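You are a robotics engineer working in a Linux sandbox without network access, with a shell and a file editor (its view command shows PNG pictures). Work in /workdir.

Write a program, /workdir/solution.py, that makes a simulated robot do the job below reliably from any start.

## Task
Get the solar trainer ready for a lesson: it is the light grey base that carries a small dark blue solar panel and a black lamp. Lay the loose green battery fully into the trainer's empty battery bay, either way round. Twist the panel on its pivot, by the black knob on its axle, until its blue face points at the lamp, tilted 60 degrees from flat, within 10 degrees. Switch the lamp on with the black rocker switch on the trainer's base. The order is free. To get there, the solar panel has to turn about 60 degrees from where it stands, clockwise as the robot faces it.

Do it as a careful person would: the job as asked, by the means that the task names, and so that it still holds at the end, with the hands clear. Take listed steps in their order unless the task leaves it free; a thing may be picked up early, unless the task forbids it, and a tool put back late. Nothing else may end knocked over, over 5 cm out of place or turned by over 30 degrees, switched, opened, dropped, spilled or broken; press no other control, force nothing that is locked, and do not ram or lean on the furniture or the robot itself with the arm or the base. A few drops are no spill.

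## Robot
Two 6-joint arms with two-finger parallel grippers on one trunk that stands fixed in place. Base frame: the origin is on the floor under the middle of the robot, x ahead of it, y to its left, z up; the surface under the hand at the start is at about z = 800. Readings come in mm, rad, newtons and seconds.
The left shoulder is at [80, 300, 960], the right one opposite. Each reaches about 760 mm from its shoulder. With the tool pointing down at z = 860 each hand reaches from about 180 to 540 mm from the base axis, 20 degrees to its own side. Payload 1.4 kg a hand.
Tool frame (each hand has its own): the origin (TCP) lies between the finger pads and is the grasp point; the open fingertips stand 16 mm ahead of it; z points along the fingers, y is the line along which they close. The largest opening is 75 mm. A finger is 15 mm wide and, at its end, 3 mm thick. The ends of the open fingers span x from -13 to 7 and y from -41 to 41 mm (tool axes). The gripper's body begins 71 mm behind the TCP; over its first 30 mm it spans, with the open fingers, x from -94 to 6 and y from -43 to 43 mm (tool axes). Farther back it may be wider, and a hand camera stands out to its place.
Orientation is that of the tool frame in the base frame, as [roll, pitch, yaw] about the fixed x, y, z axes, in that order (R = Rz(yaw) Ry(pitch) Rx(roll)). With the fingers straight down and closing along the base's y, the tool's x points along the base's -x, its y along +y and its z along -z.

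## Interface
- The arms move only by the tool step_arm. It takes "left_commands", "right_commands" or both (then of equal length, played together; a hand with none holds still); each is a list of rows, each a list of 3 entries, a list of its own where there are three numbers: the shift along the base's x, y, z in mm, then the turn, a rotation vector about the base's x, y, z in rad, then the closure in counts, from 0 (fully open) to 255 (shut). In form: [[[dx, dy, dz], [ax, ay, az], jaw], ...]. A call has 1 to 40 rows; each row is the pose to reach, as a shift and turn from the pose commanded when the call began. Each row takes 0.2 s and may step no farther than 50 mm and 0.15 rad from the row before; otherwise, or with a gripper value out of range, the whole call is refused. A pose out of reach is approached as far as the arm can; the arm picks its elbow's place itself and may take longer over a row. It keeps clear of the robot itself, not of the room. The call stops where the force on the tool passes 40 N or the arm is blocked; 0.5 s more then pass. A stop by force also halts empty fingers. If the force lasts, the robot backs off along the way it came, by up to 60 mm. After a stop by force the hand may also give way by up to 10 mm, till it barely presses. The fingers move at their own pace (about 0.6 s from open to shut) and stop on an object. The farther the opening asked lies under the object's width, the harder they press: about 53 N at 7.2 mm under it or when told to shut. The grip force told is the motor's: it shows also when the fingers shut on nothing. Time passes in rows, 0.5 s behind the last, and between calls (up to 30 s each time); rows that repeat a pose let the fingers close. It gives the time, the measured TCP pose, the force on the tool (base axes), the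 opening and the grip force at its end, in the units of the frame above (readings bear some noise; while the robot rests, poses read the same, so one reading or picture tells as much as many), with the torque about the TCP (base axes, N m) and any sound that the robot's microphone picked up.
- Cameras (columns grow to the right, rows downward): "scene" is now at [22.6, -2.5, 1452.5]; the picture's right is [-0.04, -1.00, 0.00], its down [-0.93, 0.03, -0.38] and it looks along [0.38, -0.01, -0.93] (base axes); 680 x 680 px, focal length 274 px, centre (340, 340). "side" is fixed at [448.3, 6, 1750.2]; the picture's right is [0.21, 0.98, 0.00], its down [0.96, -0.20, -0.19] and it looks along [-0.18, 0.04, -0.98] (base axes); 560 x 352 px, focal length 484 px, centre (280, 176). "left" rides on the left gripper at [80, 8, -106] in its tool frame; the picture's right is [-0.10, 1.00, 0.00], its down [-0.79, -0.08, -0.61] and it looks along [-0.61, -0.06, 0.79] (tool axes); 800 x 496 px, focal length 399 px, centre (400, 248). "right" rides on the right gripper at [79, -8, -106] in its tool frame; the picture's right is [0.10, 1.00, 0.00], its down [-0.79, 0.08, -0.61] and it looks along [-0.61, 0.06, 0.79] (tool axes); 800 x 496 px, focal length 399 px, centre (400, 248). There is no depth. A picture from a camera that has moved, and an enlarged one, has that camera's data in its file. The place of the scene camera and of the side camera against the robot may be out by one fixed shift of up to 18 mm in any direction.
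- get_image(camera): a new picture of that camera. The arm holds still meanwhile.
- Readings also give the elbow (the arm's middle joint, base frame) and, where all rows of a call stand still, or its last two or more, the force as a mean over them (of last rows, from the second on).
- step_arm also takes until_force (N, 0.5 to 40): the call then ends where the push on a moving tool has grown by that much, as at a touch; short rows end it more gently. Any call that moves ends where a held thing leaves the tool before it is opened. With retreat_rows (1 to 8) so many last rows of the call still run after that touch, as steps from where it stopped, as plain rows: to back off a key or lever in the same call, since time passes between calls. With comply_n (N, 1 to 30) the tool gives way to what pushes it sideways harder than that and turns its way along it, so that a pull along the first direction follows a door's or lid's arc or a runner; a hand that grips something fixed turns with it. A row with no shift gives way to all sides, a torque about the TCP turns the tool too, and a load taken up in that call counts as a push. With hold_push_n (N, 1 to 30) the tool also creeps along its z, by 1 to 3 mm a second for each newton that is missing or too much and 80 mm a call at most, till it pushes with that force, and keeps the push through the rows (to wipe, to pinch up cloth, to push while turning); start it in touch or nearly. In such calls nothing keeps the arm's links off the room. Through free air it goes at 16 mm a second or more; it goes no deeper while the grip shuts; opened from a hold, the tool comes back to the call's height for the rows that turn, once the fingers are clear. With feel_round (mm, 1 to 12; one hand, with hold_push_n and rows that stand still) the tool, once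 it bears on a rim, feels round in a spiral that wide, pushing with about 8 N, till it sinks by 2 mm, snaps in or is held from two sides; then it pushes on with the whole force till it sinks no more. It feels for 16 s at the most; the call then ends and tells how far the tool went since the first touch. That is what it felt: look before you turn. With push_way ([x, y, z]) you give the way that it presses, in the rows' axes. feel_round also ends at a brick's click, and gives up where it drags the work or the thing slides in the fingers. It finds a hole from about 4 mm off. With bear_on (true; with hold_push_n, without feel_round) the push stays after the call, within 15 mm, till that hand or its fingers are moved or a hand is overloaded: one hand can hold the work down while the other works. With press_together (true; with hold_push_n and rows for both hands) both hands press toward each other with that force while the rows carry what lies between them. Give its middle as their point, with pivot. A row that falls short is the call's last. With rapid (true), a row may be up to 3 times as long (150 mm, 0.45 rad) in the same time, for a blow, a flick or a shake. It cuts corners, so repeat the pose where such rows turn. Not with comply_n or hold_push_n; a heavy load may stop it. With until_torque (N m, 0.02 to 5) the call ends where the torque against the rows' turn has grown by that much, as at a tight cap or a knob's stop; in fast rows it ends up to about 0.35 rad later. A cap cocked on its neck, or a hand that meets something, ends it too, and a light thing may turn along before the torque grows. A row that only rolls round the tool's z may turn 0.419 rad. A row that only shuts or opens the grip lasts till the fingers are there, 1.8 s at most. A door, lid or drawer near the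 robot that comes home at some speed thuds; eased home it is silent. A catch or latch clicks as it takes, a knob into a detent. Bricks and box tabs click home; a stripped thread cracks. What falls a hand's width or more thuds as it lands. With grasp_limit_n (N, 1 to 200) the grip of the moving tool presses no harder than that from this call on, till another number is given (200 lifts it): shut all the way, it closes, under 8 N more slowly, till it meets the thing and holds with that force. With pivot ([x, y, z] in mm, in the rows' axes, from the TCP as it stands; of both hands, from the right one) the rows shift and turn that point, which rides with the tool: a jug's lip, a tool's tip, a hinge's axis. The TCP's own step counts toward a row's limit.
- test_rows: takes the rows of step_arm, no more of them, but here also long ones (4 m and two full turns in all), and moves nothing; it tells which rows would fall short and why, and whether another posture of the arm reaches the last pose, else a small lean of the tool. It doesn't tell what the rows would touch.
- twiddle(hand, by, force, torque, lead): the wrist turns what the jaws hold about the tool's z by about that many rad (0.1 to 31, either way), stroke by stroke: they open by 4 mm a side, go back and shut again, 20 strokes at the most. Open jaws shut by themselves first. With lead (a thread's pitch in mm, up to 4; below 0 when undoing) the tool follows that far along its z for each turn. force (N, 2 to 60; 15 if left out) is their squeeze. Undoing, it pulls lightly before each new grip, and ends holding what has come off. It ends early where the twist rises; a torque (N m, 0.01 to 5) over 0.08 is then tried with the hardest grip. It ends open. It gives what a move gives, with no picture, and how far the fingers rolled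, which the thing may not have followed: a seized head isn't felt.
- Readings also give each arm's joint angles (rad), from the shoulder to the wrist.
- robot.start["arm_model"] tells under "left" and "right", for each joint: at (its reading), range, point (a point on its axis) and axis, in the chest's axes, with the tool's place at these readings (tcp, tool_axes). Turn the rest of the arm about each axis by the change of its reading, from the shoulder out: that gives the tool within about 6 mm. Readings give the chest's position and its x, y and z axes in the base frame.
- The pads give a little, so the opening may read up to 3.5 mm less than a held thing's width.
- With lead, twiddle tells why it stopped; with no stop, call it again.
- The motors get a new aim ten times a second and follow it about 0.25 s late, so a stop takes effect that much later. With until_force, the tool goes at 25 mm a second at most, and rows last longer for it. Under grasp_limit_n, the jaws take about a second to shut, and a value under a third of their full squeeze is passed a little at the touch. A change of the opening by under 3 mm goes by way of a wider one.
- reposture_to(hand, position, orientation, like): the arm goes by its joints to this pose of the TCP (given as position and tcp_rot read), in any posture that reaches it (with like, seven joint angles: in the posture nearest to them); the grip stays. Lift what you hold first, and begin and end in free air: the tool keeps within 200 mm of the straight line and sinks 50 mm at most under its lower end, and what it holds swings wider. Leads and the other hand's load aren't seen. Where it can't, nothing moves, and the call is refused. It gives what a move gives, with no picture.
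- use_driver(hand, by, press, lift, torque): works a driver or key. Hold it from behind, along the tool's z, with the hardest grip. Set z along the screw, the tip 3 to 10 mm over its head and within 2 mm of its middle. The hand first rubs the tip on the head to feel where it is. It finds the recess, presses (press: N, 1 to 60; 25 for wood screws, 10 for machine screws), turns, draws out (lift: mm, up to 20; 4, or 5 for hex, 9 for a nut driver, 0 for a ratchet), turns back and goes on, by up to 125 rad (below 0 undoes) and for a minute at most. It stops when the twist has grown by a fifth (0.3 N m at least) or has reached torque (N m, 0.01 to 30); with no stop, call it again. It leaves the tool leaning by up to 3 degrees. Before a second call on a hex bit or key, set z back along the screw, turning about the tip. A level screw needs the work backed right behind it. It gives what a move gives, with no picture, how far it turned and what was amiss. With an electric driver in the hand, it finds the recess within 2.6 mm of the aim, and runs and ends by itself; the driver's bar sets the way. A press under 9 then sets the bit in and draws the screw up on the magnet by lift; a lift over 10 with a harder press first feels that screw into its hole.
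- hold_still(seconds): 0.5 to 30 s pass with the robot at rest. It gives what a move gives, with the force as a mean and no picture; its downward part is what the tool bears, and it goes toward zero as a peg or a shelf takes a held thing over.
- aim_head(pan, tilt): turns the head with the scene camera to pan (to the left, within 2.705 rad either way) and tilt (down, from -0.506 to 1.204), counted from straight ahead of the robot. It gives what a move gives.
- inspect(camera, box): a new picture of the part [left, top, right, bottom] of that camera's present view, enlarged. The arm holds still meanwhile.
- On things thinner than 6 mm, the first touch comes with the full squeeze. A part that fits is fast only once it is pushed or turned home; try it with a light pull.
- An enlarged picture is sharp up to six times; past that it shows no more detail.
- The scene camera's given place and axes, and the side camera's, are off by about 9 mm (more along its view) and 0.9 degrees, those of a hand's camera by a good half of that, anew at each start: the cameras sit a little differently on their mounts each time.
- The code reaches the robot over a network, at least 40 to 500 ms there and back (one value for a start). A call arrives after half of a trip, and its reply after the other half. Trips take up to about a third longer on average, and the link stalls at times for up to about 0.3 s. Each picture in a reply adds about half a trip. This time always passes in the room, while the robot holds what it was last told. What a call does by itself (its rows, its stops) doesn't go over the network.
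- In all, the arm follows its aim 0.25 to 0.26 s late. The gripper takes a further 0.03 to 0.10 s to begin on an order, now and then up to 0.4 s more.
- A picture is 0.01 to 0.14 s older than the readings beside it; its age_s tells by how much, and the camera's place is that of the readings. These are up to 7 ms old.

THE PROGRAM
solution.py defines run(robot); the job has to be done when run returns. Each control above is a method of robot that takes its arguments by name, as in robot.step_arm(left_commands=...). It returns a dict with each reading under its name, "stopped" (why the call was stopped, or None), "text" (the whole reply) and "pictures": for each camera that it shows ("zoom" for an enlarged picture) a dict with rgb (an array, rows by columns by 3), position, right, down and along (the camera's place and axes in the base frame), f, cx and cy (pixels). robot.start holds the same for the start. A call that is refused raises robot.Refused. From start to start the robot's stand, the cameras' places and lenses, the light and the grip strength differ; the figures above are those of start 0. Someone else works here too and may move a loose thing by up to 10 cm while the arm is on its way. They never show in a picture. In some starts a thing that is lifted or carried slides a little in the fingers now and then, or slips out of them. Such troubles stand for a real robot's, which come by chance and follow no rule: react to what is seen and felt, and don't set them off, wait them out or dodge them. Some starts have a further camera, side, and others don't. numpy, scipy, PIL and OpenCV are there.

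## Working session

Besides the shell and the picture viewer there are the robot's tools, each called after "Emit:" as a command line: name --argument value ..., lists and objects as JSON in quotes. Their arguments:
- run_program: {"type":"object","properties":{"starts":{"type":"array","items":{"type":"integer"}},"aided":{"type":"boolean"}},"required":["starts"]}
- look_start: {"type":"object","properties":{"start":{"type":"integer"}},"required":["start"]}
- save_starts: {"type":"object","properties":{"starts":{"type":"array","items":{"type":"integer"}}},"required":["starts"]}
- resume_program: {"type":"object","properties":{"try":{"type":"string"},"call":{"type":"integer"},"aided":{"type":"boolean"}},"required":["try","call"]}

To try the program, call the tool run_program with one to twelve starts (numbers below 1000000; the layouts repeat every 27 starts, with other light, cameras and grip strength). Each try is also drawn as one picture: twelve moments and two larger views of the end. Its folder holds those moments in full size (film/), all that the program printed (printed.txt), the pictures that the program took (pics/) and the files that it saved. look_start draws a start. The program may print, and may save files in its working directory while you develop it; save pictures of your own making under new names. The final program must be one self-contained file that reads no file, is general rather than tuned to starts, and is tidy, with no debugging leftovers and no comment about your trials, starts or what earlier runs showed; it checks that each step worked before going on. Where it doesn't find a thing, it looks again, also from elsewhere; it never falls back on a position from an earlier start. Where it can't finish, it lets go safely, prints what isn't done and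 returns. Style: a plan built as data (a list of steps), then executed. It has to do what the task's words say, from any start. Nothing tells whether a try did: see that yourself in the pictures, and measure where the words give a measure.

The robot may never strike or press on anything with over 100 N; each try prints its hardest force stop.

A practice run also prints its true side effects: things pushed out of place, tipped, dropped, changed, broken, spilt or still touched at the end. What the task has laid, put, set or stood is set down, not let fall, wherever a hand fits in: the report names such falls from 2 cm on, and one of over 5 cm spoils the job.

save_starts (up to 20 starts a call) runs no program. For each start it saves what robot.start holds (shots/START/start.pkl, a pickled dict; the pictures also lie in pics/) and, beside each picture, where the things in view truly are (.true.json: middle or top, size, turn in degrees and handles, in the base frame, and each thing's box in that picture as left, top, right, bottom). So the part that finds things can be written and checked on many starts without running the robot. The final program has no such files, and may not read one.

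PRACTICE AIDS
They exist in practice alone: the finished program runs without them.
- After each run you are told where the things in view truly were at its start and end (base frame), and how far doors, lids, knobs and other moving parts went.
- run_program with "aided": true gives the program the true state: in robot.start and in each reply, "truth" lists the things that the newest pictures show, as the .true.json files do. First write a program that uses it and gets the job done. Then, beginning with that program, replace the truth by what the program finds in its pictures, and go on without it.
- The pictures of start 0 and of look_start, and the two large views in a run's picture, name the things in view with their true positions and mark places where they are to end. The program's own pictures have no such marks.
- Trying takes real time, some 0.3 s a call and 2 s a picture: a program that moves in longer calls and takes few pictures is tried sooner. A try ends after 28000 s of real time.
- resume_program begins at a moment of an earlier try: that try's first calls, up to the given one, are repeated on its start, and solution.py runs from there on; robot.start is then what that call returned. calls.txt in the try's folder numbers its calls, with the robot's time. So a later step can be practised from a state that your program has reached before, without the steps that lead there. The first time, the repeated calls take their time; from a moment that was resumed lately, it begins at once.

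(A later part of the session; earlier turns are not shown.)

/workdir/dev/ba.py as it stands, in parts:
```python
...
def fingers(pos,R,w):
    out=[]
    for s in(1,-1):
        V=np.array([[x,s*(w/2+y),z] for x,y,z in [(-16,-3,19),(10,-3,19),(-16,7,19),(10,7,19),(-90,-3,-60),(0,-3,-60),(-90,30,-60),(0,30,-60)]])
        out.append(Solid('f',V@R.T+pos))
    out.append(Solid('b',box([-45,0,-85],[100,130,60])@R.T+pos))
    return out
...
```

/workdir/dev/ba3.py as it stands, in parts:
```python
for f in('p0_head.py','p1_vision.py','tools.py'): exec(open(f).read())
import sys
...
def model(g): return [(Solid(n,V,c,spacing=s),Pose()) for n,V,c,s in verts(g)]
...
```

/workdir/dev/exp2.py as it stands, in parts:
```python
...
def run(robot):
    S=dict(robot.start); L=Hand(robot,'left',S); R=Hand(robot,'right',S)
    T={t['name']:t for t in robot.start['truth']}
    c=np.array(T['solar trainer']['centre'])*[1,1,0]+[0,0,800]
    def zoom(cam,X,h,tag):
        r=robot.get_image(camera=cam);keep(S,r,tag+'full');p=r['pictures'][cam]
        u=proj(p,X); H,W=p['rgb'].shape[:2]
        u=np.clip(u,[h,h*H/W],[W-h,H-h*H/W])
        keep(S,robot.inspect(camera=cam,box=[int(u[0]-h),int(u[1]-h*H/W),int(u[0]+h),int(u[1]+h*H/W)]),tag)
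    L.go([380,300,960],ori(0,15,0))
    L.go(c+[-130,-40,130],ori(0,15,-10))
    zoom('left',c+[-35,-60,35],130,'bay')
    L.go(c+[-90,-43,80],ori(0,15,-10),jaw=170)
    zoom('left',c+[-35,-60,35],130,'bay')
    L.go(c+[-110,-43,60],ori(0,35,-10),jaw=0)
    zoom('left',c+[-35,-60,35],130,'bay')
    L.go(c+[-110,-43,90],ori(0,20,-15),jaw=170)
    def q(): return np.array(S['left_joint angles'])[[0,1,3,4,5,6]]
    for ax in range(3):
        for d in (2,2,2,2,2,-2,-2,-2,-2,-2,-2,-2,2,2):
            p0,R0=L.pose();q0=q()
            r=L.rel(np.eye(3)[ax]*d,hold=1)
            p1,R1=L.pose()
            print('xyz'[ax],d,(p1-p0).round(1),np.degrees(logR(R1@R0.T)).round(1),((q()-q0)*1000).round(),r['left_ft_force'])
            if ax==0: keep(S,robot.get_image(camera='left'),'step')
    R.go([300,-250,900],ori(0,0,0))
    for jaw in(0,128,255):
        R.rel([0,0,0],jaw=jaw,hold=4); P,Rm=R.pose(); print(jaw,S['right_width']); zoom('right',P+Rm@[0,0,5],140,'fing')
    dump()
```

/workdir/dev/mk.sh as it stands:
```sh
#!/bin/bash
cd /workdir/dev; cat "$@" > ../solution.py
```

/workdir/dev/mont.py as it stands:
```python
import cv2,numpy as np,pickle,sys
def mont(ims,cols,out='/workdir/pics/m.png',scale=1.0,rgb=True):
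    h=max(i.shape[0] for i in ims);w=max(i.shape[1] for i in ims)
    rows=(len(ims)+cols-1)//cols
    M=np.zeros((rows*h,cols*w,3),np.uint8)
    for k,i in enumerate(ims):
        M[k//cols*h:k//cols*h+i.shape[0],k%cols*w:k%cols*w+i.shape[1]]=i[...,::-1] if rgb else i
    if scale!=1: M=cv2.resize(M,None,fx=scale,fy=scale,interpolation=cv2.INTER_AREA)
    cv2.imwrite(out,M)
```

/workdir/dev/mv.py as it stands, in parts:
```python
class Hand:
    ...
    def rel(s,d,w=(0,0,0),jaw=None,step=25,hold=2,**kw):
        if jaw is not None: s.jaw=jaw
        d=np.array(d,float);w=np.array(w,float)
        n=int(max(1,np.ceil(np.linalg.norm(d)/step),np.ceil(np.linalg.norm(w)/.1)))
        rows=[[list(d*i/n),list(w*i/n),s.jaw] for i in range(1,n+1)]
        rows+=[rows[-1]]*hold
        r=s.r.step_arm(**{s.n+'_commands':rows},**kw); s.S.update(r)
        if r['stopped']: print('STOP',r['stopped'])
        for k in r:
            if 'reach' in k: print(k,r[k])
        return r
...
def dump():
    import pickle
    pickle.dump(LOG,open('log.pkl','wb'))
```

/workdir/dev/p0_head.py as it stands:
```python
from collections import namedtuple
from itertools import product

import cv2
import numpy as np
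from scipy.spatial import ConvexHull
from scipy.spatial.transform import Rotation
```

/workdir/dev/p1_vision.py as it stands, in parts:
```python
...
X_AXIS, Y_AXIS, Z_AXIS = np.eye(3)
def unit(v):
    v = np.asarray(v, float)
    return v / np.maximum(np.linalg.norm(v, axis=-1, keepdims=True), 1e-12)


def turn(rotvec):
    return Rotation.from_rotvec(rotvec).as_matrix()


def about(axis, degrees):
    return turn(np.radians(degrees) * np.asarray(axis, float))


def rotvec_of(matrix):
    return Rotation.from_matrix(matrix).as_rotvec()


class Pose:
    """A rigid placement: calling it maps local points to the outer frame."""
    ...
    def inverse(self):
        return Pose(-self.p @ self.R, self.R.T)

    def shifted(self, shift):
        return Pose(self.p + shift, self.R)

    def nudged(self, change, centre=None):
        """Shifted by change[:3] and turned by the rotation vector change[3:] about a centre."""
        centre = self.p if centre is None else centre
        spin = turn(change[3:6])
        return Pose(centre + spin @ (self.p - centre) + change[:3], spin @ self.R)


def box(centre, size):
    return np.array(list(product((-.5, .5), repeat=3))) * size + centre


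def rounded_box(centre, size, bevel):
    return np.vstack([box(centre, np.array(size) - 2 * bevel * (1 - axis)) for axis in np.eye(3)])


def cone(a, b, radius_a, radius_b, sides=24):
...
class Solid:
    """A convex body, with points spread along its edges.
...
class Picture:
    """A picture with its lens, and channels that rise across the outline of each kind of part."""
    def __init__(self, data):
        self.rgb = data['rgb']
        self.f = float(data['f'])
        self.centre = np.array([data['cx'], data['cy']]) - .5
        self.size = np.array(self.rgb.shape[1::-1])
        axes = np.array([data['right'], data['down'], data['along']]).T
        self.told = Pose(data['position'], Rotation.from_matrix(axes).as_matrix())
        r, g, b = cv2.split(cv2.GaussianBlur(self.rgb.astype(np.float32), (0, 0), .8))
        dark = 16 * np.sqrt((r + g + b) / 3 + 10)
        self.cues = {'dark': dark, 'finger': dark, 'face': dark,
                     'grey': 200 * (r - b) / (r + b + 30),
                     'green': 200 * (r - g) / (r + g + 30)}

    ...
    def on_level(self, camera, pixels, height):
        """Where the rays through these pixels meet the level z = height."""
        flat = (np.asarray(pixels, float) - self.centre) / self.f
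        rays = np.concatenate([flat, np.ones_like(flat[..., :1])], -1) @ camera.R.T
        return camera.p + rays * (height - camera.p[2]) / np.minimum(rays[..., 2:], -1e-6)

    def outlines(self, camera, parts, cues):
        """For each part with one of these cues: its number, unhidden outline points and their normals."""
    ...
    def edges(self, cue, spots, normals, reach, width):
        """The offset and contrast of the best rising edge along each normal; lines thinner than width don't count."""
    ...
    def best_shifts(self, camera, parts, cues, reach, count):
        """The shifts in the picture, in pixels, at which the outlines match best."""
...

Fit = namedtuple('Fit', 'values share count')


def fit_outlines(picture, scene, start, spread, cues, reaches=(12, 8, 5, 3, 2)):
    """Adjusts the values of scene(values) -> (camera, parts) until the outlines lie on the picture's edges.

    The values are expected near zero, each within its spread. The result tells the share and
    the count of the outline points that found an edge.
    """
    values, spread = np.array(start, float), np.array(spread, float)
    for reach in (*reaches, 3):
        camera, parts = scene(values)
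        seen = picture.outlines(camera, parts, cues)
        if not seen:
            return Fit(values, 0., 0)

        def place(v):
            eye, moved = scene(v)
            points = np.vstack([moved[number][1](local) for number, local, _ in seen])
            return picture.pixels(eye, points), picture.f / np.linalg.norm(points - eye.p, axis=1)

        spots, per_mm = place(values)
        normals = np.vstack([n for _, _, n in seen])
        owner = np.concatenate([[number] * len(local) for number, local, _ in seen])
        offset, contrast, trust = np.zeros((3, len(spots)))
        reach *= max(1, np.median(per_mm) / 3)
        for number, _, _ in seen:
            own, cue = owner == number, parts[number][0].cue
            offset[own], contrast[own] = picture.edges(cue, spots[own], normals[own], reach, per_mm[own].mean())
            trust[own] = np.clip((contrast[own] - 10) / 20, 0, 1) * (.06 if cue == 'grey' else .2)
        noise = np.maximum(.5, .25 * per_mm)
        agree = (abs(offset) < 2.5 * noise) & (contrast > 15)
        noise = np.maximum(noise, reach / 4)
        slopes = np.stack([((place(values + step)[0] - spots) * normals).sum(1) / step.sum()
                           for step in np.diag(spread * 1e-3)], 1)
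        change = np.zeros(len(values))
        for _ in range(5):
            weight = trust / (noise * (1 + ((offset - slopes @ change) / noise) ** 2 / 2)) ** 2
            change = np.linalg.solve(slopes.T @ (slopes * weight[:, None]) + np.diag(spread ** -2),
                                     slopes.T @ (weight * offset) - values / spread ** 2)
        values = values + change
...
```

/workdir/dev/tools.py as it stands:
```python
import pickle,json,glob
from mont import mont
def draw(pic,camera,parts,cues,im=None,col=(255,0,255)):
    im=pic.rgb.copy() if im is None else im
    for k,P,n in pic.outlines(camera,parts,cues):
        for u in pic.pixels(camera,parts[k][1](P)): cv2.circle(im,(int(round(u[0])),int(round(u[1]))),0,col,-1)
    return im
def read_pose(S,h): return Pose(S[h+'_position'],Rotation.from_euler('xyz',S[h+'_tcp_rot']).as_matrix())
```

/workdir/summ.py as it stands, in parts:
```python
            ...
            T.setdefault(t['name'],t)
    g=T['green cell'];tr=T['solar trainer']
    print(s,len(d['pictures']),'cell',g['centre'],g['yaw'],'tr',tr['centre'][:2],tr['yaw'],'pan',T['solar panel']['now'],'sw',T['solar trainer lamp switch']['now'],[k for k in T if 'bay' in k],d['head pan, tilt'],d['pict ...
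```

```bash
cd /workdir/dev
python3 - <<'E'
s=open('p1_vision.py').read()
a=s.index("Fit = namedtuple")
s=s[:a]+'''Fit = namedtuple('Fit', 'values share count')


def match_outlines(picture, scene, values, spread, cues, reach):
    """One row for each outline point: offset of its edge, trust, noise, agreement, and slopes by the values."""
    camera, parts = scene(values)
    seen = picture.outlines(camera, parts, cues)
    if not seen:
        return np.zeros((0, 4 + len(values)))

    def place(v):
        eye, moved = scene(v)
        points = np.vstack([moved[number][1](local) for number, local, _ in seen])
        return picture.pixels(eye, points), picture.f / np.linalg.norm(points - eye.p, axis=1)

    spots, per_mm = place(values)
    normals = np.vstack([n for _, _, n in seen])
    owner = np.concatenate([[number] * len(local) for number, local, _ in seen])
    offset, contrast, trust = np.zeros((3, len(spots)))
    reach *= max(1, np.median(per_mm) / 3)
    for number, _, _ in seen:
        own, cue = owner == number, parts[number][0].cue
        offset[own], contrast[own] = picture.edges(cue, spots[own], normals[own], reach, per_mm[own].mean())
        trust[own] = np.clip((contrast[own] - 10) / 20, 0, 1) * (.06 if cue == 'grey' else .2)
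    noise = np.maximum(.5, .25 * per_mm)
    agree = (abs(offset) < 2.5 * noise) & (contrast > 15)
    slopes = [((place(values + step)[0] - spots) * normals).sum(1) / step.sum() for step in np.diag(spread * 1e-3)]
    return np.column_stack([offset, trust, np.maximum(noise, reach / 4), agree, *slopes])


def fit_outlines(views, start, spread, cues, reaches=(12, 8, 5, 3, 2, 2)):
    """Adjusts a scene's values until its outlines lie on the edges of the pictures.

    Each view is a picture and a function from the values to (camera, parts). The values are
    expected near zero, each within its spread. The result also tells the share and the count
    of the outline points that lie on an edge.
    """
    values, spread = np.array(start, float), np.array(spread, float)
    for reach in reaches:
        rows = np.vstack([match_outlines(picture, scene, values, spread, cues, reach) for picture, scene in views])
        if not len(rows):
            return Fit(values, 0., 0)
        (offset, trust, noise, agree), slopes = rows[:, :4].T, rows[:, 4:]
        change = np.zeros(len(values))
        for _ in range(5):
            weight = trust / (noise * (1 + ((offset - slopes @ change) / noise) ** 2 / 2)) ** 2
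            change = np.linalg.solve(slopes.T @ (slopes * weight[:, None]) + np.diag(spread ** -2),
                                     slopes.T @ (weight * offset) - values / spread ** 2)
        values = values + change
    return Fit(values, float(agree.mean()), int(agree.sum()))


def best_fit(fits):
    return max(fits, key=lambda fit: fit.count * fit.share)


'''
open('p1_vision.py','w').write(s)
E
cat > p2_models.py <<'E'
# ---------------------------------------------------------------- shapes (mm)
# The trainer's frame has its origin on the bench under the middle of the base, z up,
# x along the panel's axle toward the knob, and y from the lamp toward the panel.

BASE_SIZE = np.array([160.5, 300.5, 30.])
BAY = np.array([-35., -43., 37.])        # the middle of a cell that lies fully in the empty bay
AXLE = np.array([-15., 60., 82.])
KNOB = np.array([51., 60., 82.])
KNOB_RADIUS = 11.5
ROCKER = np.array([39., -110., 34.])
ROCKER_TILT = 7.                         # degrees either way; on, its end toward +x is down
CELL_RADIUS, CELL_LENGTH = 7., 50.

FIXED_PARTS = [(solid, Pose()) for solid in (
    Solid('base', rounded_box([0, 0, 15], BASE_SIZE, 3.5), 'grey', spacing=4),
    Solid('bay', rounded_box([-35, -43, 32.7], [61.7, 25, 5.4], .6), 'dark'),
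    Solid('full bay', rounded_box([-35, -75, 32.7], [61.7, 25, 5.4], .6), 'dark'),
    Solid('other cell', cone([-61, -76, 37], [-9, -76, 37], 7.5, 7.5, 12)),
    Solid('display', box([45, -40, 30.2], [22.5, 64.4, .4]), 'dark', spacing=2),
    Solid('bezel', box([39, -110, 30.2], [30.6, 21, .4]), 'dark'),
    Solid('post', box([-67, 60, 59], [4, 12, 58])),
    Solid('post', box([37, 60, 59], [4, 12, 58])),
    Solid('knob', cone([42.7, 60, 82], [59.2, 60, 82], KNOB_RADIUS, KNOB_RADIUS), 'dark'),
    Solid('pole', cone([0, -122, 30], [0, -122, 160], 6, 6, 12)),
    Solid('shade', cone([0, -135, 179.6], [0, -86.2, 150.3], 13.6, 29.7), 'dark', spacing=4))]
PANEL_FRAME = Solid('frame', box([0, 0, 0], [98, 90, 5]))
PANEL_FACE = Solid('face', box([0, 0, 3], [89.6, 81.6, .2]), 'face', spacing=2)
ROCKER_BODY = Solid('rocker', rounded_box([0, 0, 0], [25, 14.6, 7], 1.2), 'rocker')
RESTS_ON = {'face': ('frame',), 'bay': ('base',), 'full bay': ('base',), 'display': ('base',),
            'bezel': ('base',), 'rocker': ('base', 'bezel'), 'cell': ('base', 'bay')}
TRAINER_CUES = ('dark', 'grey', 'face')

# A cell's frame has its x along the axis, from the gold end to the green end.
CELL_GREEN = Solid('cell', np.vstack([cone([-13.5, 0, 0], [23.2, 0, 0], 7, 7), cone([23.3, 0, 0], [24.2, 0, 0], 6.9, 6)]),
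                   'green', joints=[-X_AXIS], spacing=1)
CELL_GOLD = Solid('cell', cone([-24, 0, 0], [-13.5, 0, 0], 7, 7, 12), spacing=4)


def trainer_parts(panel, rocker=-ROCKER_TILT):
    hinge = Pose(AXLE, about(X_AXIS, panel))
    return FIXED_PARTS + [(PANEL_FRAME, hinge), (PANEL_FACE, hinge), (ROCKER_BODY, Pose(ROCKER, about(Y_AXIS, rocker)))]


def cell_parts(pose):
    return [(CELL_GREEN, pose), (CELL_GOLD, pose)]


def finger_solids(side):
    """One finger in tool axes, with its pad at y = 0."""
    def section(z, back, front, thick, thick_behind=2):
        return [[x, side * y, z] for x, y in ((back, 0), (front, 0), (front, thick), (back, thick_behind))]
    name, waist = f'finger {side}', section(-12.6, -28.1, 6.4, 6.6)
    return [Solid(name, np.array(section(16, -7.2, 3.8, 2) + section(14.2, -8.6, 6, 2.1) + waist),
                  'finger', joints=[-Z_AXIS], spacing=1),
            Solid(name, np.array(waist + section(-52.8, -54.8, 8.1, 21.4)), 'finger', joints=[Z_AXIS, -Z_AXIS], spacing=2.5),
            Solid(name, np.array(section(-42, -66, -3, 22, 22) + section(-71, -85, -6, 27, 27)), spacing=6)]


FINGERS = [(side, solid) for side in (1, -1) for solid in finger_solids(side)]
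HAND_BODY = [Solid('hand', vertices, spacing=6) for vertices in (
    box([-42, 0, -71], [86, 96, 28]), box([-82, 0, -92], [26, 32, 24]), cone([-44, 0, -80], [-44, 0, -195], 30, 30, 12))]
CAMERA_MOUNT = [Solid('hand', vertices, spacing=6) for vertices in (
    box([35, 0, -116], [100, 20, 10]), box([88, 0, -116], [30, 36, 30]))]
WRIST = np.array([-44., 0., -167.])
FINGER_END = np.array([[x, y, z] for x, z in ((-7.2, 16), (3.8, 16), (6, 14.2)) for y in (-2, 2)])
FINGERS_DOWN = np.diag([-1., 1., -1.])


def hand_parts(tool, width):
    return ([(solid, tool.shifted(tool.R[:, 1] * side * width / 2)) for side, solid in FINGERS]
            + [(solid, tool) for solid in HAND_BODY])


def attitude(yaw, pitch, roll):
    """Fingers down, then pitched ahead, rolled about x and yawed, in degrees."""
    return about(Z_AXIS, yaw) @ about(X_AXIS, roll) @ about(Y_AXIS, -pitch) @ FINGERS_DOWN


def tool_pose(point, R, tool_point):
    """The tool's pose in which one of its points lies at the given point."""
    return Pose(point - R @ tool_point, R)


def backed_off(pose, distance):
    return pose.shifted(-distance * pose.R[:, 2])


E
cat > p3_arm.py <<'E'
# ---------------------------------------------------------------- the arms

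class Trouble(Exception):
    """A try at a step went wrong; the text says how."""


class Chain:
    """The kinematics of one arm in the robot's base frame."""

    def __init__(self, model, chest):
        self.joints = [i for i, axis in enumerate(model['axis']) if np.any(axis)]
        self.at, self.limits, points, axes = (np.array(model[key], float)[self.joints]
                                              for key in ('at', 'range', 'point', 'axis'))
        self.points, self.axes = chest(points), unit(axes) @ chest.R.T
        self.tool = chest @ Pose(model['tcp'], Rotation.from_matrix(np.array(model['tool_axes']).T).as_matrix())

    def forward(self, angles):
        link, points, axes = Pose(), [], []
        for point, axis, spin in zip(self.points, self.axes, turn(self.axes * (angles - self.at)[:, None])):
            points.append(link(point))
            axes.append(link.R @ axis)
            link = link @ Pose(point - spin @ point, spin)
        return link @ self.tool, np.array(points), np.array(axes)

    def solve(self, target, angles):
        """The joint angles for a tool pose, from a guess; None if it is out of reach."""
        for _ in range(30):
            tool, points, axes = self.forward(angles)
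            error = np.r_[target.p - tool.p, 200 * rotvec_of(target.R @ tool.R.T)]
            if np.linalg.norm(error) < .5:
                return angles
            slopes = np.vstack([np.cross(axes, tool.p - points).T, 200 * axes.T])
            change = np.linalg.solve(slopes.T @ slopes + 50 * np.eye(len(angles)), slopes.T @ error)
            angles = np.clip(angles + change * min(1, .4 / abs(change).max()), *self.limits.T)
        return None

    def slack(self, angles):
        """How far the nearest joint is from its limit, or the elbow from being stretched (rad)."""
        return min((angles - self.limits[:, 0]).min(), (self.limits[:, 1] - angles).min(), (angles[2] - .5) / 2)


def poses_between(start, end, step, step_turn):
    shift, spin = end.p - start.p, rotvec_of(end.R @ start.R.T)
    count = int(max(1, np.ceil(np.linalg.norm(shift) / step), np.ceil(np.linalg.norm(spin) / step_turn)))
    return [start.nudged(np.r_[shift, spin] * (i + 1) / count) for i in range(count)]


class Arm:
    """One arm. Its poses are true poses in the trainer's frame: the readings, set right by the hand's camera."""

    def __init__(self, world, side):
        self.world, self.side = world, side
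        start = world.robot.start
        self.chain = Chain(start['arm_model'][side], Pose(start['chest position'], np.array(start['chest axes']).T))
        self.offset, self.twist = np.zeros(3), np.eye(3)
        self.mount = None       # the camera in tool axes
        self.held = None        # the held cell in tool axes
        self.jaw = 0

    def reading(self, name):
        return self.world.readings[f'{self.side}_{name}']

    @property
    def width(self):
        return self.reading('width')

    @property
    def angles(self):
        return np.array(self.reading('joint angles'))[self.chain.joints]

    @property
    def read_pose(self):
        return Pose(self.reading('position'), Rotation.from_euler('xyz', self.reading('tcp_rot')).as_matrix())

    @property
    def tool(self):
        read = self.world.trainer.inverse() @ self.read_pose
        return Pose(read.p + self.offset, self.twist @ read.R)

    def set_right(self, tool):
        read = self.world.trainer.inverse() @ self.read_pose
        self.offset, self.twist = tool.p - read.p, tool.R @ read.R.T

    def follow(self, poses, **options):
        """Plays the poses as rows and returns the reply's reason for a stop, if any."""
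        now, axes = self.tool, self.world.trainer.R
        for first in range(0, len(poses), 40):
            rows = [[(axes @ (pose.p - now.p)).tolist(), (axes @ rotvec_of(pose.R @ now.R.T)).tolist(), self.jaw]
                    for pose in poses[first:first + 40]]
            reply = self.world.call('step_arm', **{f'{self.side}_commands': rows}, **options)
            if reply['stopped']:
                return reply['stopped']
            now = poses[first:first + 40][-1]
        return None

    def move(self, *targets, step=12., step_turn=.07):
        poses = [self.tool]
        for target in targets:
            poses += poses_between(poses[-1], target, step, step_turn)
        stop = self.follow(poses[1:] + poses[-1:])
        if stop:
            raise Trouble(f'the {self.side} arm {stop}')

    def settle(self, target, within=1., rounds=6, point=(0, 0, 12)):
        """Moves until a point of the tool has got there, against the friction of the joints."""
        for _ in range(rounds):
            now = self.tool
            if np.linalg.norm(target(point) - now(point)) < within and np.linalg.norm(rotvec_of(target.R @ now.R.T)) < .025:
                break
            self.move(target, step=6.)

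    def grip(self, width, force=None):
        self.jaw = int(np.clip(round(255 * (1 - width / 75)), 0, 255))
        self.follow([self.tool] * 4, **({'grasp_limit_n': force} if force else {}))

    def survey(self, poses, width, ignore=()):
        """The least room round the arm (mm) and the least slack of its joints over these poses."""
        cloud = np.vstack([pose(solid.points[::2]) for solid, pose in hand_parts(Pose(), width)]
                          + [solid.points for solid in CAMERA_MOUNT]
                          + ([self.held(CELL_GREEN.points[::20]), self.held(CELL_GOLD.points)] if self.held else []))
        bulk = np.r_[np.zeros(len(cloud)), [36] * 2, [48] * 2, [42] * 3]
        allowance = np.r_[np.where(cloud[:, 2] > -5, 10., 0.), np.zeros(7)]
        room, slack, angles = np.inf, np.inf, self.angles
        for pose in poses:
            angles = self.chain.solve(self.world.trainer @ Pose(pose.p - self.offset, self.twist.T @ pose.R), angles)
            if angles is None:
                return -np.inf, -np.inf
            slack = min(slack, self.chain.slack(angles))
            _, joints, axes = self.chain.forward(angles)
            elbow, wrist_joint = self.world.trainer.inverse()(joints[2:4]) + self.offset
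            wrist, housing = pose(WRIST), axes[4] @ self.world.trainer.R
            housing = -housing * np.sign(housing @ pose.R[:, 0])
            points = np.vstack([pose(cloud), wrist + 20 * housing, wrist + 45 * housing, (wrist + wrist_joint) / 2,
                                wrist_joint + np.outer([0, .25, .5, .75], elbow - wrist_joint)])
            room = min(room, (points[:, 2] - bulk + allowance).min())
            for solid, placed in trainer_parts(self.world.panel):
                if solid.name not in ignore:
                    room = min(room, (solid.distance(placed.inverse()(points)) - bulk + allowance).min())
        return room, slack

    def travel(self, target, width=None):
        """Goes to a pose by the first of some routes that keeps clear of the trainer and the bench."""
        now, width = self.tool, self.width if width is None else width
        enough = min(18., *(self.survey([pose], max(width, self.width))[0] - 2 for pose in (now, target)))

        def near(pose):
            return pose.shifted(X_AXIS * min(0, -150 - pose.p[0]))

        routes = [[], [near(target)], [near(now)], [near(now), near(target)],
                  [backed_off(target, 60)], [backed_off(now, 60)],
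                  [backed_off(now, 60), near(backed_off(now, 60))], [near(backed_off(target, 60)), backed_off(target, 60)],
                  [now.shifted(40 * Z_AXIS), near(now.shifted(40 * Z_AXIS)), near(target.shifted(40 * Z_AXIS))]]
        best = -np.inf, None
        for route in routes:
            stops = [now, *route, target]
            room = self.survey([pose for a, b in zip(stops, stops[1:]) for pose in poses_between(a, b, 15, .12)],
                               max(width, self.width))[0]
            best = max(best, (room, route), key=lambda option: option[0])
            if room >= enough:
                break
        if best[0] < min(enough, 4) or best[1] is None:
            raise Trouble(f'the {self.side} arm has no clear way')
        if not self.held:
            self.jaw = int(round(255 * (1 - width / 75)))
        self.move(*best[1], target, step=14. if self.held else 25., step_turn=.1)


E
cat > p4_job.py <<'E'
# ---------------------------------------------------------------- what the robot knows and sees

BENCH_HEIGHT = 800.
HEAD_AIMS = [(.1, 1.), (.45, .9), (-.35, .9), (.1, .7)]
RESTS = {'left': Pose([270, 360, 965], attitude(0, 15, 0)), 'right': Pose([250, -380, 950], attitude(0, 15, 0))}
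Sight = namedtuple('Sight', 'picture camera hiding')


class World:
    def __init__(self, robot):
        self.robot, self.readings = robot, dict(robot.start)
        self.trainer = Pose([0, 0, BENCH_HEIGHT])     # its frame in the robot's base frame
        self.head = None                              # the scene camera in the trainer's frame
        self.panel = 0.
        self.rocker = -ROCKER_TILT
        self.lenses = {}
        self.arms = {side: Arm(self, side) for side in ('left', 'right')}

    def call(self, control, **arguments):
        reply = getattr(self.robot, control)(**arguments)
        self.readings.update(reply)
        return reply

    @property
    def parts(self):
        return trainer_parts(self.panel, self.rocker)

    def picture(self, name):
        self.lenses[name] = Picture(self.call('get_image', camera=name)['pictures'][name])
        return self.lenses[name]

    def enlarged(self, name, camera, points):
        """An enlarged picture of the part of a camera's view that holds these points."""
        lens = self.lenses[name]
        spots = lens.pixels(camera, points)
        low, high = spots.min(0), spots.max(0)
        size = lens.size * np.clip(((high - low) / lens.size).max(), 1 / 6, 1)
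        corner = np.clip((low + high - size) / 2, 0, lens.size - size)
        return Picture(self.call('inspect', camera=name, box=[int(v) for v in (*corner, *(corner + size))])['pictures']['zoom'])

    def locate_camera(self, picture, guess, spread, search, hand=(), panel_spread=.01):
        """The camera's pose from the trainer's outlines, and the panel's angle; hand lists parts in the camera's axes."""
        def scene(v):
            camera = guess.nudged(v)
            return camera, trainer_parts(self.panel + v[6], self.rocker) + [(s, camera @ pose) for s, pose in hand]

        spread = [spread[0]] * 3 + [spread[1]] * 3 + [panel_spread]
        fit = fit_outlines([(picture, scene)], np.zeros(7), spread, TRAINER_CUES)
        if search and (fit.share < .8 or fit.count < 150):
            fits = [fit]
            for roll in (0, -.05, .05):
                start = np.r_[0, 0, 0, guess.R[:, 2] * roll, 0]
                for du, dv in picture.best_shifts(*scene(start), TRAINER_CUES, search, 3):
                    aim = np.r_[0, 0, 0, guess.R @ [dv, -du, 0] / picture.f, 0]
                    fits.append(fit_outlines([(picture, scene)], start + aim, spread, TRAINER_CUES))
            fit = best_fit(fits)
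        return guess.nudged(fit.values), fit

    # ---- the scene camera

    def trainer_candidates(self, picture):
        """Poses in the base frame where a light grey patch of the base's size shows."""
        cell, xs, ys = 4., np.arange(100, 1000, 4.), np.arange(-700, 700, 4.)
        grid = np.stack([*np.meshgrid(xs, ys, indexing='ij'), np.full((len(xs), len(ys)), BENCH_HEIGHT + BASE_SIZE[2])], -1)
        top = cv2.remap(picture.rgb, picture.pixels(picture.told, grid).astype(np.float32), None, cv2.INTER_LINEAR).astype(np.float32)
        grey = ((top.max(2) - top.min(2) < .25 * top.max(2)) & (top.mean(2) > .6 * np.median(top.mean(2)))).astype(np.float32)
        offsets = np.stack(np.meshgrid(*[np.arange(-55, 56) * cell] * 2, indexing='ij'), -1)
        yaws, scores = np.arange(-90, 90, 4), []
        for yaw in yaws:
            outside = (abs(offsets @ about(Z_AXIS, yaw)[:2, :2]) - BASE_SIZE[:2] / 2).max(2)
            inner, ring = outside < 0, (outside > 10) & (outside < 35)
            scores.append(cv2.filter2D(grey, -1, (inner / inner.sum() - ring / ring.sum()).astype(np.float32)))
        score, yaw, poses = np.max(scores, 0), yaws[np.argmax(scores, 0)], []
        for _ in range(3):
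            i, j = np.unravel_index(score.argmax(), score.shape)
            poses.append(Pose([xs[i], ys[j], BENCH_HEIGHT], about(Z_AXIS, yaw[i, j])))
            score[max(0, i - 20):i + 20, max(0, j - 20):j + 20] = -1
        return poses

    def trainer_picture(self, camera):
        return self.enlarged('scene', camera, np.vstack([box([0, 0, 40], [200, 340, 80]), box([0, -110, 160], [90, 100, 80])]))

    def find_trainer(self):
        for pan, tilt in HEAD_AIMS:
            self.call('aim_head', pan=pan, tilt=tilt)
            whole = self.picture('scene')
            for place in self.trainer_candidates(whole):
                picture = self.trainer_picture(place.inverse() @ whole.told)
                for flip in (0, 180):
                    guess = (place @ Pose(R=about(Z_AXIS, flip))).inverse() @ whole.told
                    camera, fit = self.locate_camera(picture, guess, (40, .08), 70)
                    if fit.share > .55 and fit.count > 300:
                        heading = about(Z_AXIS, Rotation.from_matrix(whole.told.R @ camera.R.T).as_euler('xyz', True)[2])
                        self.trainer = Pose([*(whole.told.p - heading @ camera.p)[:2], BENCH_HEIGHT], heading)
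                        self.head = camera
                        return
        raise Trouble('the trainer is not to be seen')

    def overview(self):
        """A new enlarged picture of the trainer from the head; the trainer is sought anew if it has moved."""
        picture = self.trainer_picture(self.head)
        camera, fit = self.locate_camera(picture, self.head, (3, .005), 0)
        if fit.share < .5 or np.linalg.norm(camera(self.head.inverse()(BAY)) - BAY) > 4:
            self.find_trainer()
            return self.trainer_picture(self.head)
        self.head = camera
        return picture

    def measure_panel(self):
        picture = self.overview()
        views = [(picture, lambda v: (self.head, trainer_parts(v[0], self.rocker)))]
        fit = best_fit([fit_outlines(views, [angle], [200], ('face',)) for angle in range(0, 90, 8)])
        if fit.share < .5:
            raise Trouble("the panel's face is not to be seen")
        self.panel = fit.values[0]
        return self.panel

    # ---- the hand cameras

    def calibrate(self, arm):
        """Finds how the camera sits on the hand from the outline of the open fingers."""
        picture = self.picture(arm.side)
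        told, parts = arm.read_pose.inverse() @ picture.told, hand_parts(Pose(), arm.width)
        views, fits = [(picture, lambda v: (told.nudged(v), parts))], []
        for depth in (0, -7, 7):
            guess = told.shifted(depth * told.R[:, 2])
            for shift in picture.best_shifts(guess, parts, ('finger',), 40, 2):
                start = guess.p - told.p - told.R[:, :2] @ shift * np.linalg.norm(guess.p) / picture.f
                fits.append(fit_outlines(views, [*start, 0, 0, 0], [4] * 3 + [.005] * 3, ('finger',)))
        fit = best_fit(fits)
        if fit.share > .7:
            arm.mount = told.nudged(fit.values)

    def look(self, arm, afresh=False, needed=True, panel_spread=.01):
        """Sets the arm's pose right by its camera's view of the trainer."""
        picture = self.picture(arm.side)
        hand = hand_parts(arm.mount.inverse(), arm.width) + (cell_parts(arm.mount.inverse() @ arm.held) if arm.held else [])
        camera, fit = self.locate_camera(picture, arm.tool @ arm.mount, (15, .06) if afresh else (4, .015),
                                         90 if afresh else 30, hand, panel_spread)
        if fit.share > .5 and fit.count > 70:
            arm.set_right(camera @ arm.mount.inverse())
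            self.panel += fit.values[6]
        elif needed:
            raise Trouble(f'the {arm.side} camera does not make out the trainer')
        return Sight(picture, arm.tool @ arm.mount, hand_parts(arm.tool, arm.width))

    # ---- the cell

    def fit_cell(self, sights, guess, spread, reaches=(12, 8, 5, 3, 2, 2)):
        """The cell's pose from its green outline; spread gives the doubt in x, y, z (mm), tilt and heading (rad)."""
        across = unit(np.cross(Z_AXIS, guess.R[:, 0]))

        def pose(v):
            return guess.nudged(np.r_[v[:3], across * v[3] + Z_AXIS * v[4]])

        views = [(s.picture, lambda v, s=s: (s.camera, cell_parts(pose(v)) + self.parts + s.hiding)) for s in sights]
        fit = fit_outlines(views, np.zeros(5), spread, ('green',), reaches)
        return pose(fit.values), fit

    def green_patches(self, sight):
        """Guesses of a level cell's pose, one for each green patch of about its size."""
        picture = sight.picture
        r, g, b = cv2.split(cv2.GaussianBlur(picture.rgb, (0, 0), .7).astype(np.float32))
        count, labels = cv2.connectedComponents(((g > 1.35 * r + 6) & (g > 1.1 * b + 3)).astype(np.uint8))
        guesses = []
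        for label in np.flatnonzero(np.bincount(labels.ravel(), minlength=count)[1:] >= 8) + 1:
            pixels = np.argwhere(labels == label)[:, ::-1]
            on_base = (abs(picture.on_level(sight.camera, pixels.mean(0), BAY[2])[:2]) < BASE_SIZE[:2] / 2).all()
            points = picture.on_level(sight.camera, pixels, BAY[2] if on_base else CELL_RADIUS)
            middle = points.mean(0)
            variances, axes = np.linalg.eigh(np.cov(points[:, :2].T))
            if 18 < np.sqrt(12 * variances[1]) < 70 and 5 < np.sqrt(12 * max(variances[0], 0)) < 32:
                guesses.append(Pose(middle, about(Z_AXIS, np.degrees(np.arctan2(axes[1, 1], axes[0, 1])))))
        return guesses

    def goldness(self, sight, cell):
        """How yellow the picture is where this cell's gold end would be."""
        toward = unit(np.cross(cell.R[:, 0], np.cross(sight.camera.p - cell.p, cell.R[:, 0])))
        points = cell(np.outer(np.linspace(-22, -16, 5), X_AXIS)) + CELL_RADIUS * toward
        points = np.vstack([points + aside * np.cross(toward, cell.R[:, 0]) for aside in (-4, -2, 0, 2, 4)])
        u, v = np.rint(sight.picture.pixels(sight.camera, points)).astype(int).clip(0, sight.picture.size - 1).T
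        r, g, b = sight.picture.rgb[v, u].T.astype(float)
        return np.median((np.minimum(r, g) - b) / (g + b + 20))

    def cell_from_patch(self, sight, patch, height_spread):
        options = []
        for flip in (0, 180):
            guess = patch @ Pose(R=about(Z_AXIS, flip)) @ Pose([-5.3, 0, 0])
            cell, fit = self.fit_cell([sight], guess, [10, 10, height_spread, .03, .4])
            options.append((self.goldness(sight, cell), cell, fit))
        return max(options, key=lambda option: option[0])[1:]

    def spot_cell(self):
        """The green cell's pose as the head sees it, or None."""
        whole = Sight(self.picture('scene'), self.head, [])
        for patch in sorted(self.green_patches(whole), key=lambda pose: np.linalg.norm(pose.p))[:5]:
            if np.linalg.norm(patch.p) < 600:
                sight = Sight(self.enlarged('scene', self.head, box(patch.p, [90, 90, 20])), self.head, [])
                for closer in self.green_patches(sight):
                    cell, fit = self.cell_from_patch(sight, closer, .5)
                    if fit.share > .6 and fit.count > 30:
                        return cell
        return None


# ---------------------------------------------------------------- the job

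PANEL_GOAL = 60.
CELL_GRIP = np.array([-1., 0., 12.])     # the tool point that grips the cell's axis
KNOB_GRIP = np.array([1., 0., 9.])


class Job:
    def __init__(self, robot):
        self.world = World(robot)
        self.left, self.right = self.world.arms['left'], self.world.arms['right']

    def rest_pose(self, arm):
        return self.world.trainer.inverse() @ RESTS[arm.side]

    def rest(self, arm):
        arm.travel(self.rest_pose(arm))

    def get_ready(self):
        for arm in (self.left, self.right):
            rest = self.rest_pose(arm)
            arm.move(Pose([*arm.tool.p[:2], rest.p[2] - 30], rest.R), rest, step=25.)
            for _ in range(3):
                self.world.calibrate(arm)
                if arm.mount:
                    break
                arm.move(arm.tool.nudged([20, -20 * np.sign(rest.p[1]), -20, 0, .15, 0]))
            else:
                raise Trouble(f'the {arm.side} camera does not make out the fingers')
        self.world.find_trainer()

    # ---- the panel

    def panel_is_set(self):
        return abs(self.world.measure_panel() - PANEL_GOAL) < 5

    def knob_grip(self, arm, angle):
        """The grip on the knob that leaves most room while it turns by this angle."""
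        options = []
        for pitch, roll in product((6, 10, 14, 18, 22, 28), (-35, -28, -20, -10)):
            grips = [tool_pose(KNOB + 2 * X_AXIS, attitude(0, pitch, roll + share * angle), KNOB_GRIP) for share in (-.5, 0, .6)]
            slack = arm.survey(grips, 40)[1]
            room = arm.survey([backed_off(grips[0], 20), grips[0]], 40, ignore=('knob',))[0]
            options.append((min(room, 20) + 100 * min(slack - .15, 0), grips[0]))
        score, grip = max(options, key=lambda option: option[0])
        if score < -5:
            raise Trouble('the knob is out of reach')
        return grip

    def twist_panel(self):
        world, arm = self.world, self.left
        arm.travel(backed_off(self.knob_grip(arm, PANEL_GOAL - world.panel), 75), width=40)
        world.look(arm, afresh=True)
        grip = self.knob_grip(arm, PANEL_GOAL - world.panel)
        for distance in (35, 15):
            arm.settle(backed_off(grip, distance), within=2, rounds=3)
            world.look(arm)
        arm.settle(backed_off(grip, 7), within=1.5, rounds=2)
        arm.settle(grip, rounds=4)
        arm.grip(0, force=30)
        if abs(arm.width - 2 * KNOB_RADIUS) > 5:
            raise Trouble('the fingers missed the knob')
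        world.look(arm)
        for _ in range(4):
            angle = np.clip(PANEL_GOAL - world.panel, -40, 40)
            if abs(angle) < 2:
                break
            start = arm.tool
            arc = [start.nudged([0, 0, 0, np.radians(a), 0, 0], KNOB) for a in np.linspace(0, angle, 2 + int(abs(angle) / 3))[1:]]
            if arm.survey(arc[-1:], arm.width)[1] < -.1:
                break
            arm.move(*arc)
            world.panel += np.degrees(rotvec_of(arm.tool.R @ start.R.T)[0])
            world.look(arm, afresh=True, panel_spread=10)
        arm.grip(40)
        arm.move(backed_off(arm.tool, 60).shifted(8 * X_AXIS))
        self.rest(arm)

    # ---- the cell

    def cell_grip(self, arm, cell):
        """The best grip on a lying cell, with its score; below zero it is no good."""
        heading = np.degrees(np.arctan2(cell.R[1, 0], cell.R[0, 0]))
        options = []
        for flip, pitch, roll in product((0, 180), (12, 18, 24, 30), (0, -7, 7, -14, 14)):
            grip = tool_pose(cell.p, attitude(heading + flip, pitch, roll), CELL_GRIP)
            room, slack = arm.survey([grip.shifted(35 * Z_AXIS), grip], 30, ignore=('bay',))
            options.append((min(room - 4, 4) * 3 + 100 * min(slack - .2, 0) + 12 - .2 * pitch - .4 * abs(roll), grip))
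        return max(options, key=lambda option: option[0])

    def see_cell(self, arm, expected, afresh=False):
        """The lying cell's pose as the hand's camera sees it, or None if it isn't where it was expected."""
        sight = self.world.look(arm, afresh, needed=False)
        for patch in self.world.green_patches(sight):
            if np.linalg.norm(patch.p - expected.p) < 30:
                guess = Pose([*(patch.p - 5.3 * expected.R[:, 0])[:2], expected.p[2]], expected.R)
                close = sight._replace(picture=self.world.enlarged(arm.side, sight.camera, guess(box([0, 0, 0], [80, 50, 20]))))
                cell, fit = self.world.fit_cell([close], guess, [10, 10, 4, .03, .2], (16, 12, 8, 5, 3, 2, 2))
                if fit.share > .6 and fit.count > 25:
                    return cell
        return None

    def pick_cell(self, arm, cell, grip):
        in_cell = cell.inverse() @ grip
        arm.travel(grip.shifted(40 * Z_AXIS), width=32)
        for height in (18, 7, 0):
            cell = self.see_cell(arm, cell, afresh=height > 10)
            if cell is None:
                raise Trouble('the cell is no longer where it was')
            arm.settle((cell @ in_cell).shifted(height * Z_AXIS), within=1.5 if height else 1, rounds=3)
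        arm.grip(0, force=30)
        if not 9 < arm.width < 16:
            raise Trouble('the fingers missed the cell')
        arm.held = arm.tool.inverse() @ cell
        arm.move(arm.tool.shifted(22 * Z_AXIS), step=6.)

    def see_held_cell(self, arm, sight):
        guess = arm.tool @ arm.held
        close = sight._replace(picture=self.world.enlarged(arm.side, sight.camera, guess(box([0, 0, 0], [76, 40, 20]))))
        cell, fit = self.world.fit_cell([close], guess, [4, 2, 3, .1, .03])
        if fit.share < .5:
            raise Trouble('the held cell is not to be seen')
        arm.held = arm.tool.inverse() @ cell

    def bay_pose(self, arm, height):
        """The tool's pose that holds the cell level over the bay, leaning away from the lamp."""
        axis = arm.held.R[:, 0] * -np.sign(arm.held.R[0, 0])
        R = attitude(0, np.degrees(np.arctan2(axis[2], -axis[0])), -16)
        R = about(Z_AXIS, -np.degrees(np.arctan2((R @ axis)[1], (R @ axis)[0]))) @ R
        return tool_pose(BAY + height * Z_AXIS, R, arm.held.p)

    def lay_cell(self):
        world, arm = self.world, self.left
        cell = world.spot_cell()
        score, grip = self.cell_grip(arm, cell)
        self.pick_cell(arm, cell, grip)
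        arm.travel(self.bay_pose(arm, 18).shifted(-90 * X_AXIS))
        self.see_held_cell(arm, world.look(arm, afresh=True))
        arm.settle(self.bay_pose(arm, 18).shifted(-90 * X_AXIS), within=3, rounds=2)
        for height in (18, 12, 8, 6, 4):
            arm.settle(self.bay_pose(arm, height), within=.8, rounds=4)
            self.see_held_cell(arm, world.look(arm))
        arm.grip(24)
        arm.held = None
        arm.move(backed_off(arm.tool, 25), step=5.)
        self.see_cell(arm, Pose(BAY, cell.R))
        self.rest(arm)

    # ---- the lamp

    def press_switch(self):
        world, arm = self.world, self.right
        R = attitude(-30, 0, 40)
        heights = FINGER_END @ R[2]
        tip = FINGER_END[heights < heights.min() + 1].mean(0)
        touch = tool_pose(Pose(ROCKER, about(Y_AXIS, -ROCKER_TILT))([8, 0, 4]), R, tip)
        arm.travel(backed_off(touch, 60).shifted(10 * Z_AXIS), width=0)
        world.look(arm, afresh=True)
        for back, height in ((25, 12), (0, 12), (0, 6)):
            arm.settle(backed_off(touch, back).shifted(height * Z_AXIS), within=1, rounds=4)
            world.look(arm)
        for depth in (-3, 0, 2, 4, 4, 4):
            arm.move(touch.shifted(-depth * Z_AXIS), step=2.)
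        arm.move(touch.shifted(14 * Z_AXIS), backed_off(touch, 25).shifted(14 * Z_AXIS), step=6.)
        world.look(arm)
        arm.move(backed_off(touch, 60).shifted(14 * Z_AXIS))
        self.rest(arm)


def run(robot):
    job = Job(robot)
    job.get_ready()
    job.panel_is_set()
    job.twist_panel()
    job.panel_is_set()
    job.lay_cell()
    job.world.overview()
    job.press_switch()
    job.world.overview()
E
sed -i "s/self.cues = {'dark': dark, 'finger': dark, 'face': dark,/self.cues = {'dark': dark, 'finger': dark, 'face': dark, 'rocker': dark,/" p1_vision.py
cat > dbg.py <<'E'

# ---- development only
import pickle, time, traceback
np.set_printoptions(precision=1, suppress=True, linewidth=200)
DBG = dict(n=0, shots=[], t=0, truth={}, world=None)
def say(*a): print('[%d %.0fs]' % (DBG['n'], DBG['t']), *a)
def _wrap(cls, name, after):
    f = getattr(cls, name)
    def g(self, *a, **k):
        r = f(self, *a, **k); after(self, r, *a, **k); return r
    setattr(cls, name, g)
def _overlay(tag, pic, camera, parts, cues):
    im = pic.rgb.copy()
    for k, P, n in pic.outlines(camera, parts, cues):
        for u in pic.pixels(camera, parts[k][1](P)): cv2.circle(im, (int(round(u[0])), int(round(u[1]))), 0 if 'green' not in cues else 1, (255, 0, 255), -1)
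    cv2.putText(im, '%d %s' % (DBG['n'], tag), (5, 20), 0, .6, (0, 255, 255), 2)
    cv2.imwrite('ov_%03d_%s.jpg' % (DBG['n'], tag), im[..., ::-1], [1, 90])
    DBG['shots'].append(dict(n=DBG['n'], tag=tag, cam=(camera.p, camera.R), f=pic.f, centre=pic.centre))
def _call(self, r, control, **k):
    DBG['n'] += 1; DBG['t'] = r.get('time') or DBG['t']; DBG['world'] = self
    for t in r.get('truth') or []: DBG['truth'][t['name']] = t
    if r.get('stopped'): say('STOP', r['stopped'])
    for key in r:
        if 'reach' in key or 'sound' in key or 'heard' in key or 'micro' in key: say('  !!', key, r[key])
    if control == 'step_arm':
        side = 'left' if 'left_commands' in k else 'right'; a = self.arms[side]
        if VERBOSE: say('   ', side[0], len(k[side + '_commands']), np.array(k[side + '_commands'][-1][0]), '-> tip', a.tool([0, 0, 12]), 'F', a.reading('ft_force'), 'w', a.width, a.reading('gripper_force'))
_wrap(World, 'call', _call)
def _loc(self, r, picture, guess, spread, search, hand=(), panel_spread=.01):
    cam, fit = r
    say('cam %.2f/%d' % (fit.share, fit.count), fit.values[:3], np.degrees(fit.values[3:6]), 'panel %.1f' % (self.panel + fit.values[6]))
    _overlay('cam', picture, cam, trainer_parts(self.panel + fit.values[6], self.rocker) + [(s, cam @ p) for s, p in hand], TRAINER_CUES + ('rocker',))
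_wrap(World, 'locate_camera', _loc)
def _true_cell():
    T = DBG['truth']
    if 'green cell' in T and 'solar trainer' in T: return 'true', np.array(T['green cell']['centre']) - [*T['solar trainer']['centre'][:2], 800], T['green cell']['yaw'], T['green cell']['tilt']
    return ()
def _cell(self, r, sights, guess, spread, *a, **k):
    cell, fit = r; x = cell.R[:, 0]
    say('cell %.2f/%d' % (fit.share, fit.count), cell.p, 'yaw %.1f tilt %.1f' % (np.degrees(np.arctan2(x[1], x[0])), np.degrees(np.arcsin(x[2]))), *_true_cell())
    for i, s in enumerate(sights): _overlay('cell%d' % i, s.picture, s.camera, cell_parts(cell) + self.parts + s.hiding, ('green',))
_wrap(World, 'fit_cell', _cell)
_wrap(World, 'find_trainer', lambda self, r: say('trainer', self.trainer.p, np.degrees(rotvec_of(self.trainer.R))))
_wrap(World, 'measure_panel', lambda self, r: say('panel %.1f' % r, DBG['truth'].get('solar panel', {}).get('now')))
_wrap(World, 'calibrate', lambda self, r, arm: say('mount', arm.side, arm.mount and arm.mount.p))
_wrap(Arm, 'grip', lambda self, r, *a, **k: say('grip', a, self.width, self.reading('gripper_force'), 'tip', self.tool([0, 0, 12])))
VERBOSE = True
_run = run
def run(robot):
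    try: _run(robot)
    except Exception: traceback.print_exc(file=__import__('sys').stdout)
    finally:
        pickle.dump(DBG['shots'], open('shots.pkl', 'wb'))
        print('-' * 1500)
E
cat > offl.py <<'E'
for f in('p0_head.py','p1_vision.py','p2_models.py','p3_arm.py','p4_job.py','tools.py'): exec(compile(open(f).read(),f,'exec'))
np.set_printoptions(precision=1,suppress=True,linewidth=200)
class Fake:
    def __init__(s,n):
        s.start=pickle.load(open(f'../shots/{n}/start.pkl','rb'))
        s.T={t['name']:t for t in json.load(open(f'../shots/{n}/pics/000_scene.true.json'))['things']}
    def aim_head(s,**k): return {}
    def get_image(s,camera): return dict(pictures={camera:s.start['pictures'][camera]})
    def inspect(s,camera,box):
        p=dict(s.start['pictures'][camera]); k=p['rgb'].shape[1]/(box[2]-box[0])
        p['rgb']=cv2.resize(p['rgb'][box[1]:box[3],box[0]:box[2]],None,fx=k,fy=k,interpolation=cv2.INTER_CUBIC)
        p.update(f=p['f']*k,cx=(p['cx']-box[0])*k,cy=(p['cy']-box[1])*k); return dict(pictures=dict(zoom=p))
if __name__=='__main__':
    import time
    for n in range(0,12):
        r=Fake(n); j=Job(r); w=j.world; t=time.time()
        c=w.trainer_candidates(w.picture('scene'))
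        for a in w.arms.values(): w.calibrate(a)
        print(n,c[0].p[:2],np.degrees(rotvec_of(c[0].R)[2]).round(),r.T['solar trainer']['centre'][:2],[a.mount and a.mount.p for a in w.arms.values()],round(time.time()-t,1))
    for n in range(3):
        r=Fake(n); j=Job(r); w=j.world; w.trainer=Pose([*r.T['solar trainer']['centre'][:2],800]); t=time.time()
        def eul(R): 
            M=R@FINGERS_DOWN; a=Rotation.from_matrix(M).as_euler('ZXY',True); return np.array([a[0],-a[2],a[1]])
        g=j.knob_grip(j.left,60); print('knob',eul(g.R),j.left.survey([g],40,('knob',)),time.time()-t)
        for a in(j.left,j.right):
            t=time.time();s,g=j.cell_grip(a,Pose([-115,-260,7])); print('cell',s,eul(g.R),a.survey([g],30),time.time()-t)
E
python3 offl.py
```

```text
0 [460. 124.] -2.0 [450.0, 130.0] [array([  79.3,   11.2, -100.1]), array([  78. ,   -9.6, -104.4])] 0.7
1 [472. 172.] -2.0 [500.0, 180.0] [array([  77. ,    5.2, -101.9]), array([  88.6,   -7.9, -105.8])] 0.5
2 [504. 140.] -2.0 [500.0, 130.0] [array([  83.9,    5.9, -110.1]), array([  78.7,   -6.5, -106.6])] 0.5
3 [448. 120.] 2.0 [450.0, 130.0] [array([  80.3,    8.5, -113. ]), array([  81.6,  -10.5, -105.8])] 0.6
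4 [492. 172.] -2.0 [500.0, 180.0] [array([  78.6,   11.7, -102.4]), array([  77.1,   -8.8, -104.1])] 0.6
5 [512. 132.] -2.0 [500.0, 130.0] [array([  83.2,    8.1, -104.1]), array([  79.8,   -7.7, -104.5])] 0.5
6 [440. 140.] 2.0 [450.0, 130.0] [array([  74. ,    7.7, -100.8]), array([ 75.8,  -7.9, -98.6])] 0.5
7 [512. 188.] 2.0 [500.0, 180.0] [array([  71.6,    5.2, -103.8]), array([  78.1,  -11.6, -104.4])] 0.7
8 [496. 132.] -2.0 [500.0, 130.0] [array([  81.4,   13.3, -106.2]), array([  86.5,   -7.9, -109.3])] 0.5
9 [424. 112.] -2.0 [450.0, 130.0] [array([ 71.4,   7. , -99. ]), array([  73.2,  -10.2, -104.2])] 0.5
10 [492. 204.] 2.0 [500.0, 180.0] [array([  77.2,    6.6, -103. ]), array([  79.8,   -8.5, -104.5])] 0.5
11 [488. 128.] -2.0 [500.0, 130.0] [array([  84.2,    9.7, -108.4]), array([  83.8,  -13.9, -109.6])] 0.5
knob [  0.   6. -65.] (np.float64(7.50466194733), np.float64(0.35367425627607363)) 0.25080037117004395
cell 19.234792391084824 [-0. 18.  0.] (np.float64(11.712492361819638), np.float64(0.23810660603721434)) 0.3037109375
cell 21.6 [-0. 12.  0.] (np.float64(12.089433481139533), np.float64(0.7932361293507211)) 0.17665743827819824
knob [  0.  18. -40.] (np.float64(2.647407975644917), np.float64(0.33703880504713)) 0.2380084991455078
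cell 20.4 [-0. 18.  0.] (np.float64(11.712492361819638), np.float64(0.3098614514164303)) 0.17151570320129395
cell 21.6 [-0. 12.  0.] (np.float64(12.089433481139533), np.float64(0.6191360995844506)) 0.16268372535705566
knob [ -0.  18. -58.] (np.float64(1.1561027969739257), np.float64(0.4191059192924228)) 0.2488727569580078
cell 18.0 [-0. 30.  0.] (np.float64(11.135898384862244), np.float64(0.26513872092432234)) 0.17844009399414062
cell 21.6 [-0. 12.  0.] (np.float64(12.089433481139533), np.float64(0.6891778495702121)) 0.17869234085083008
```

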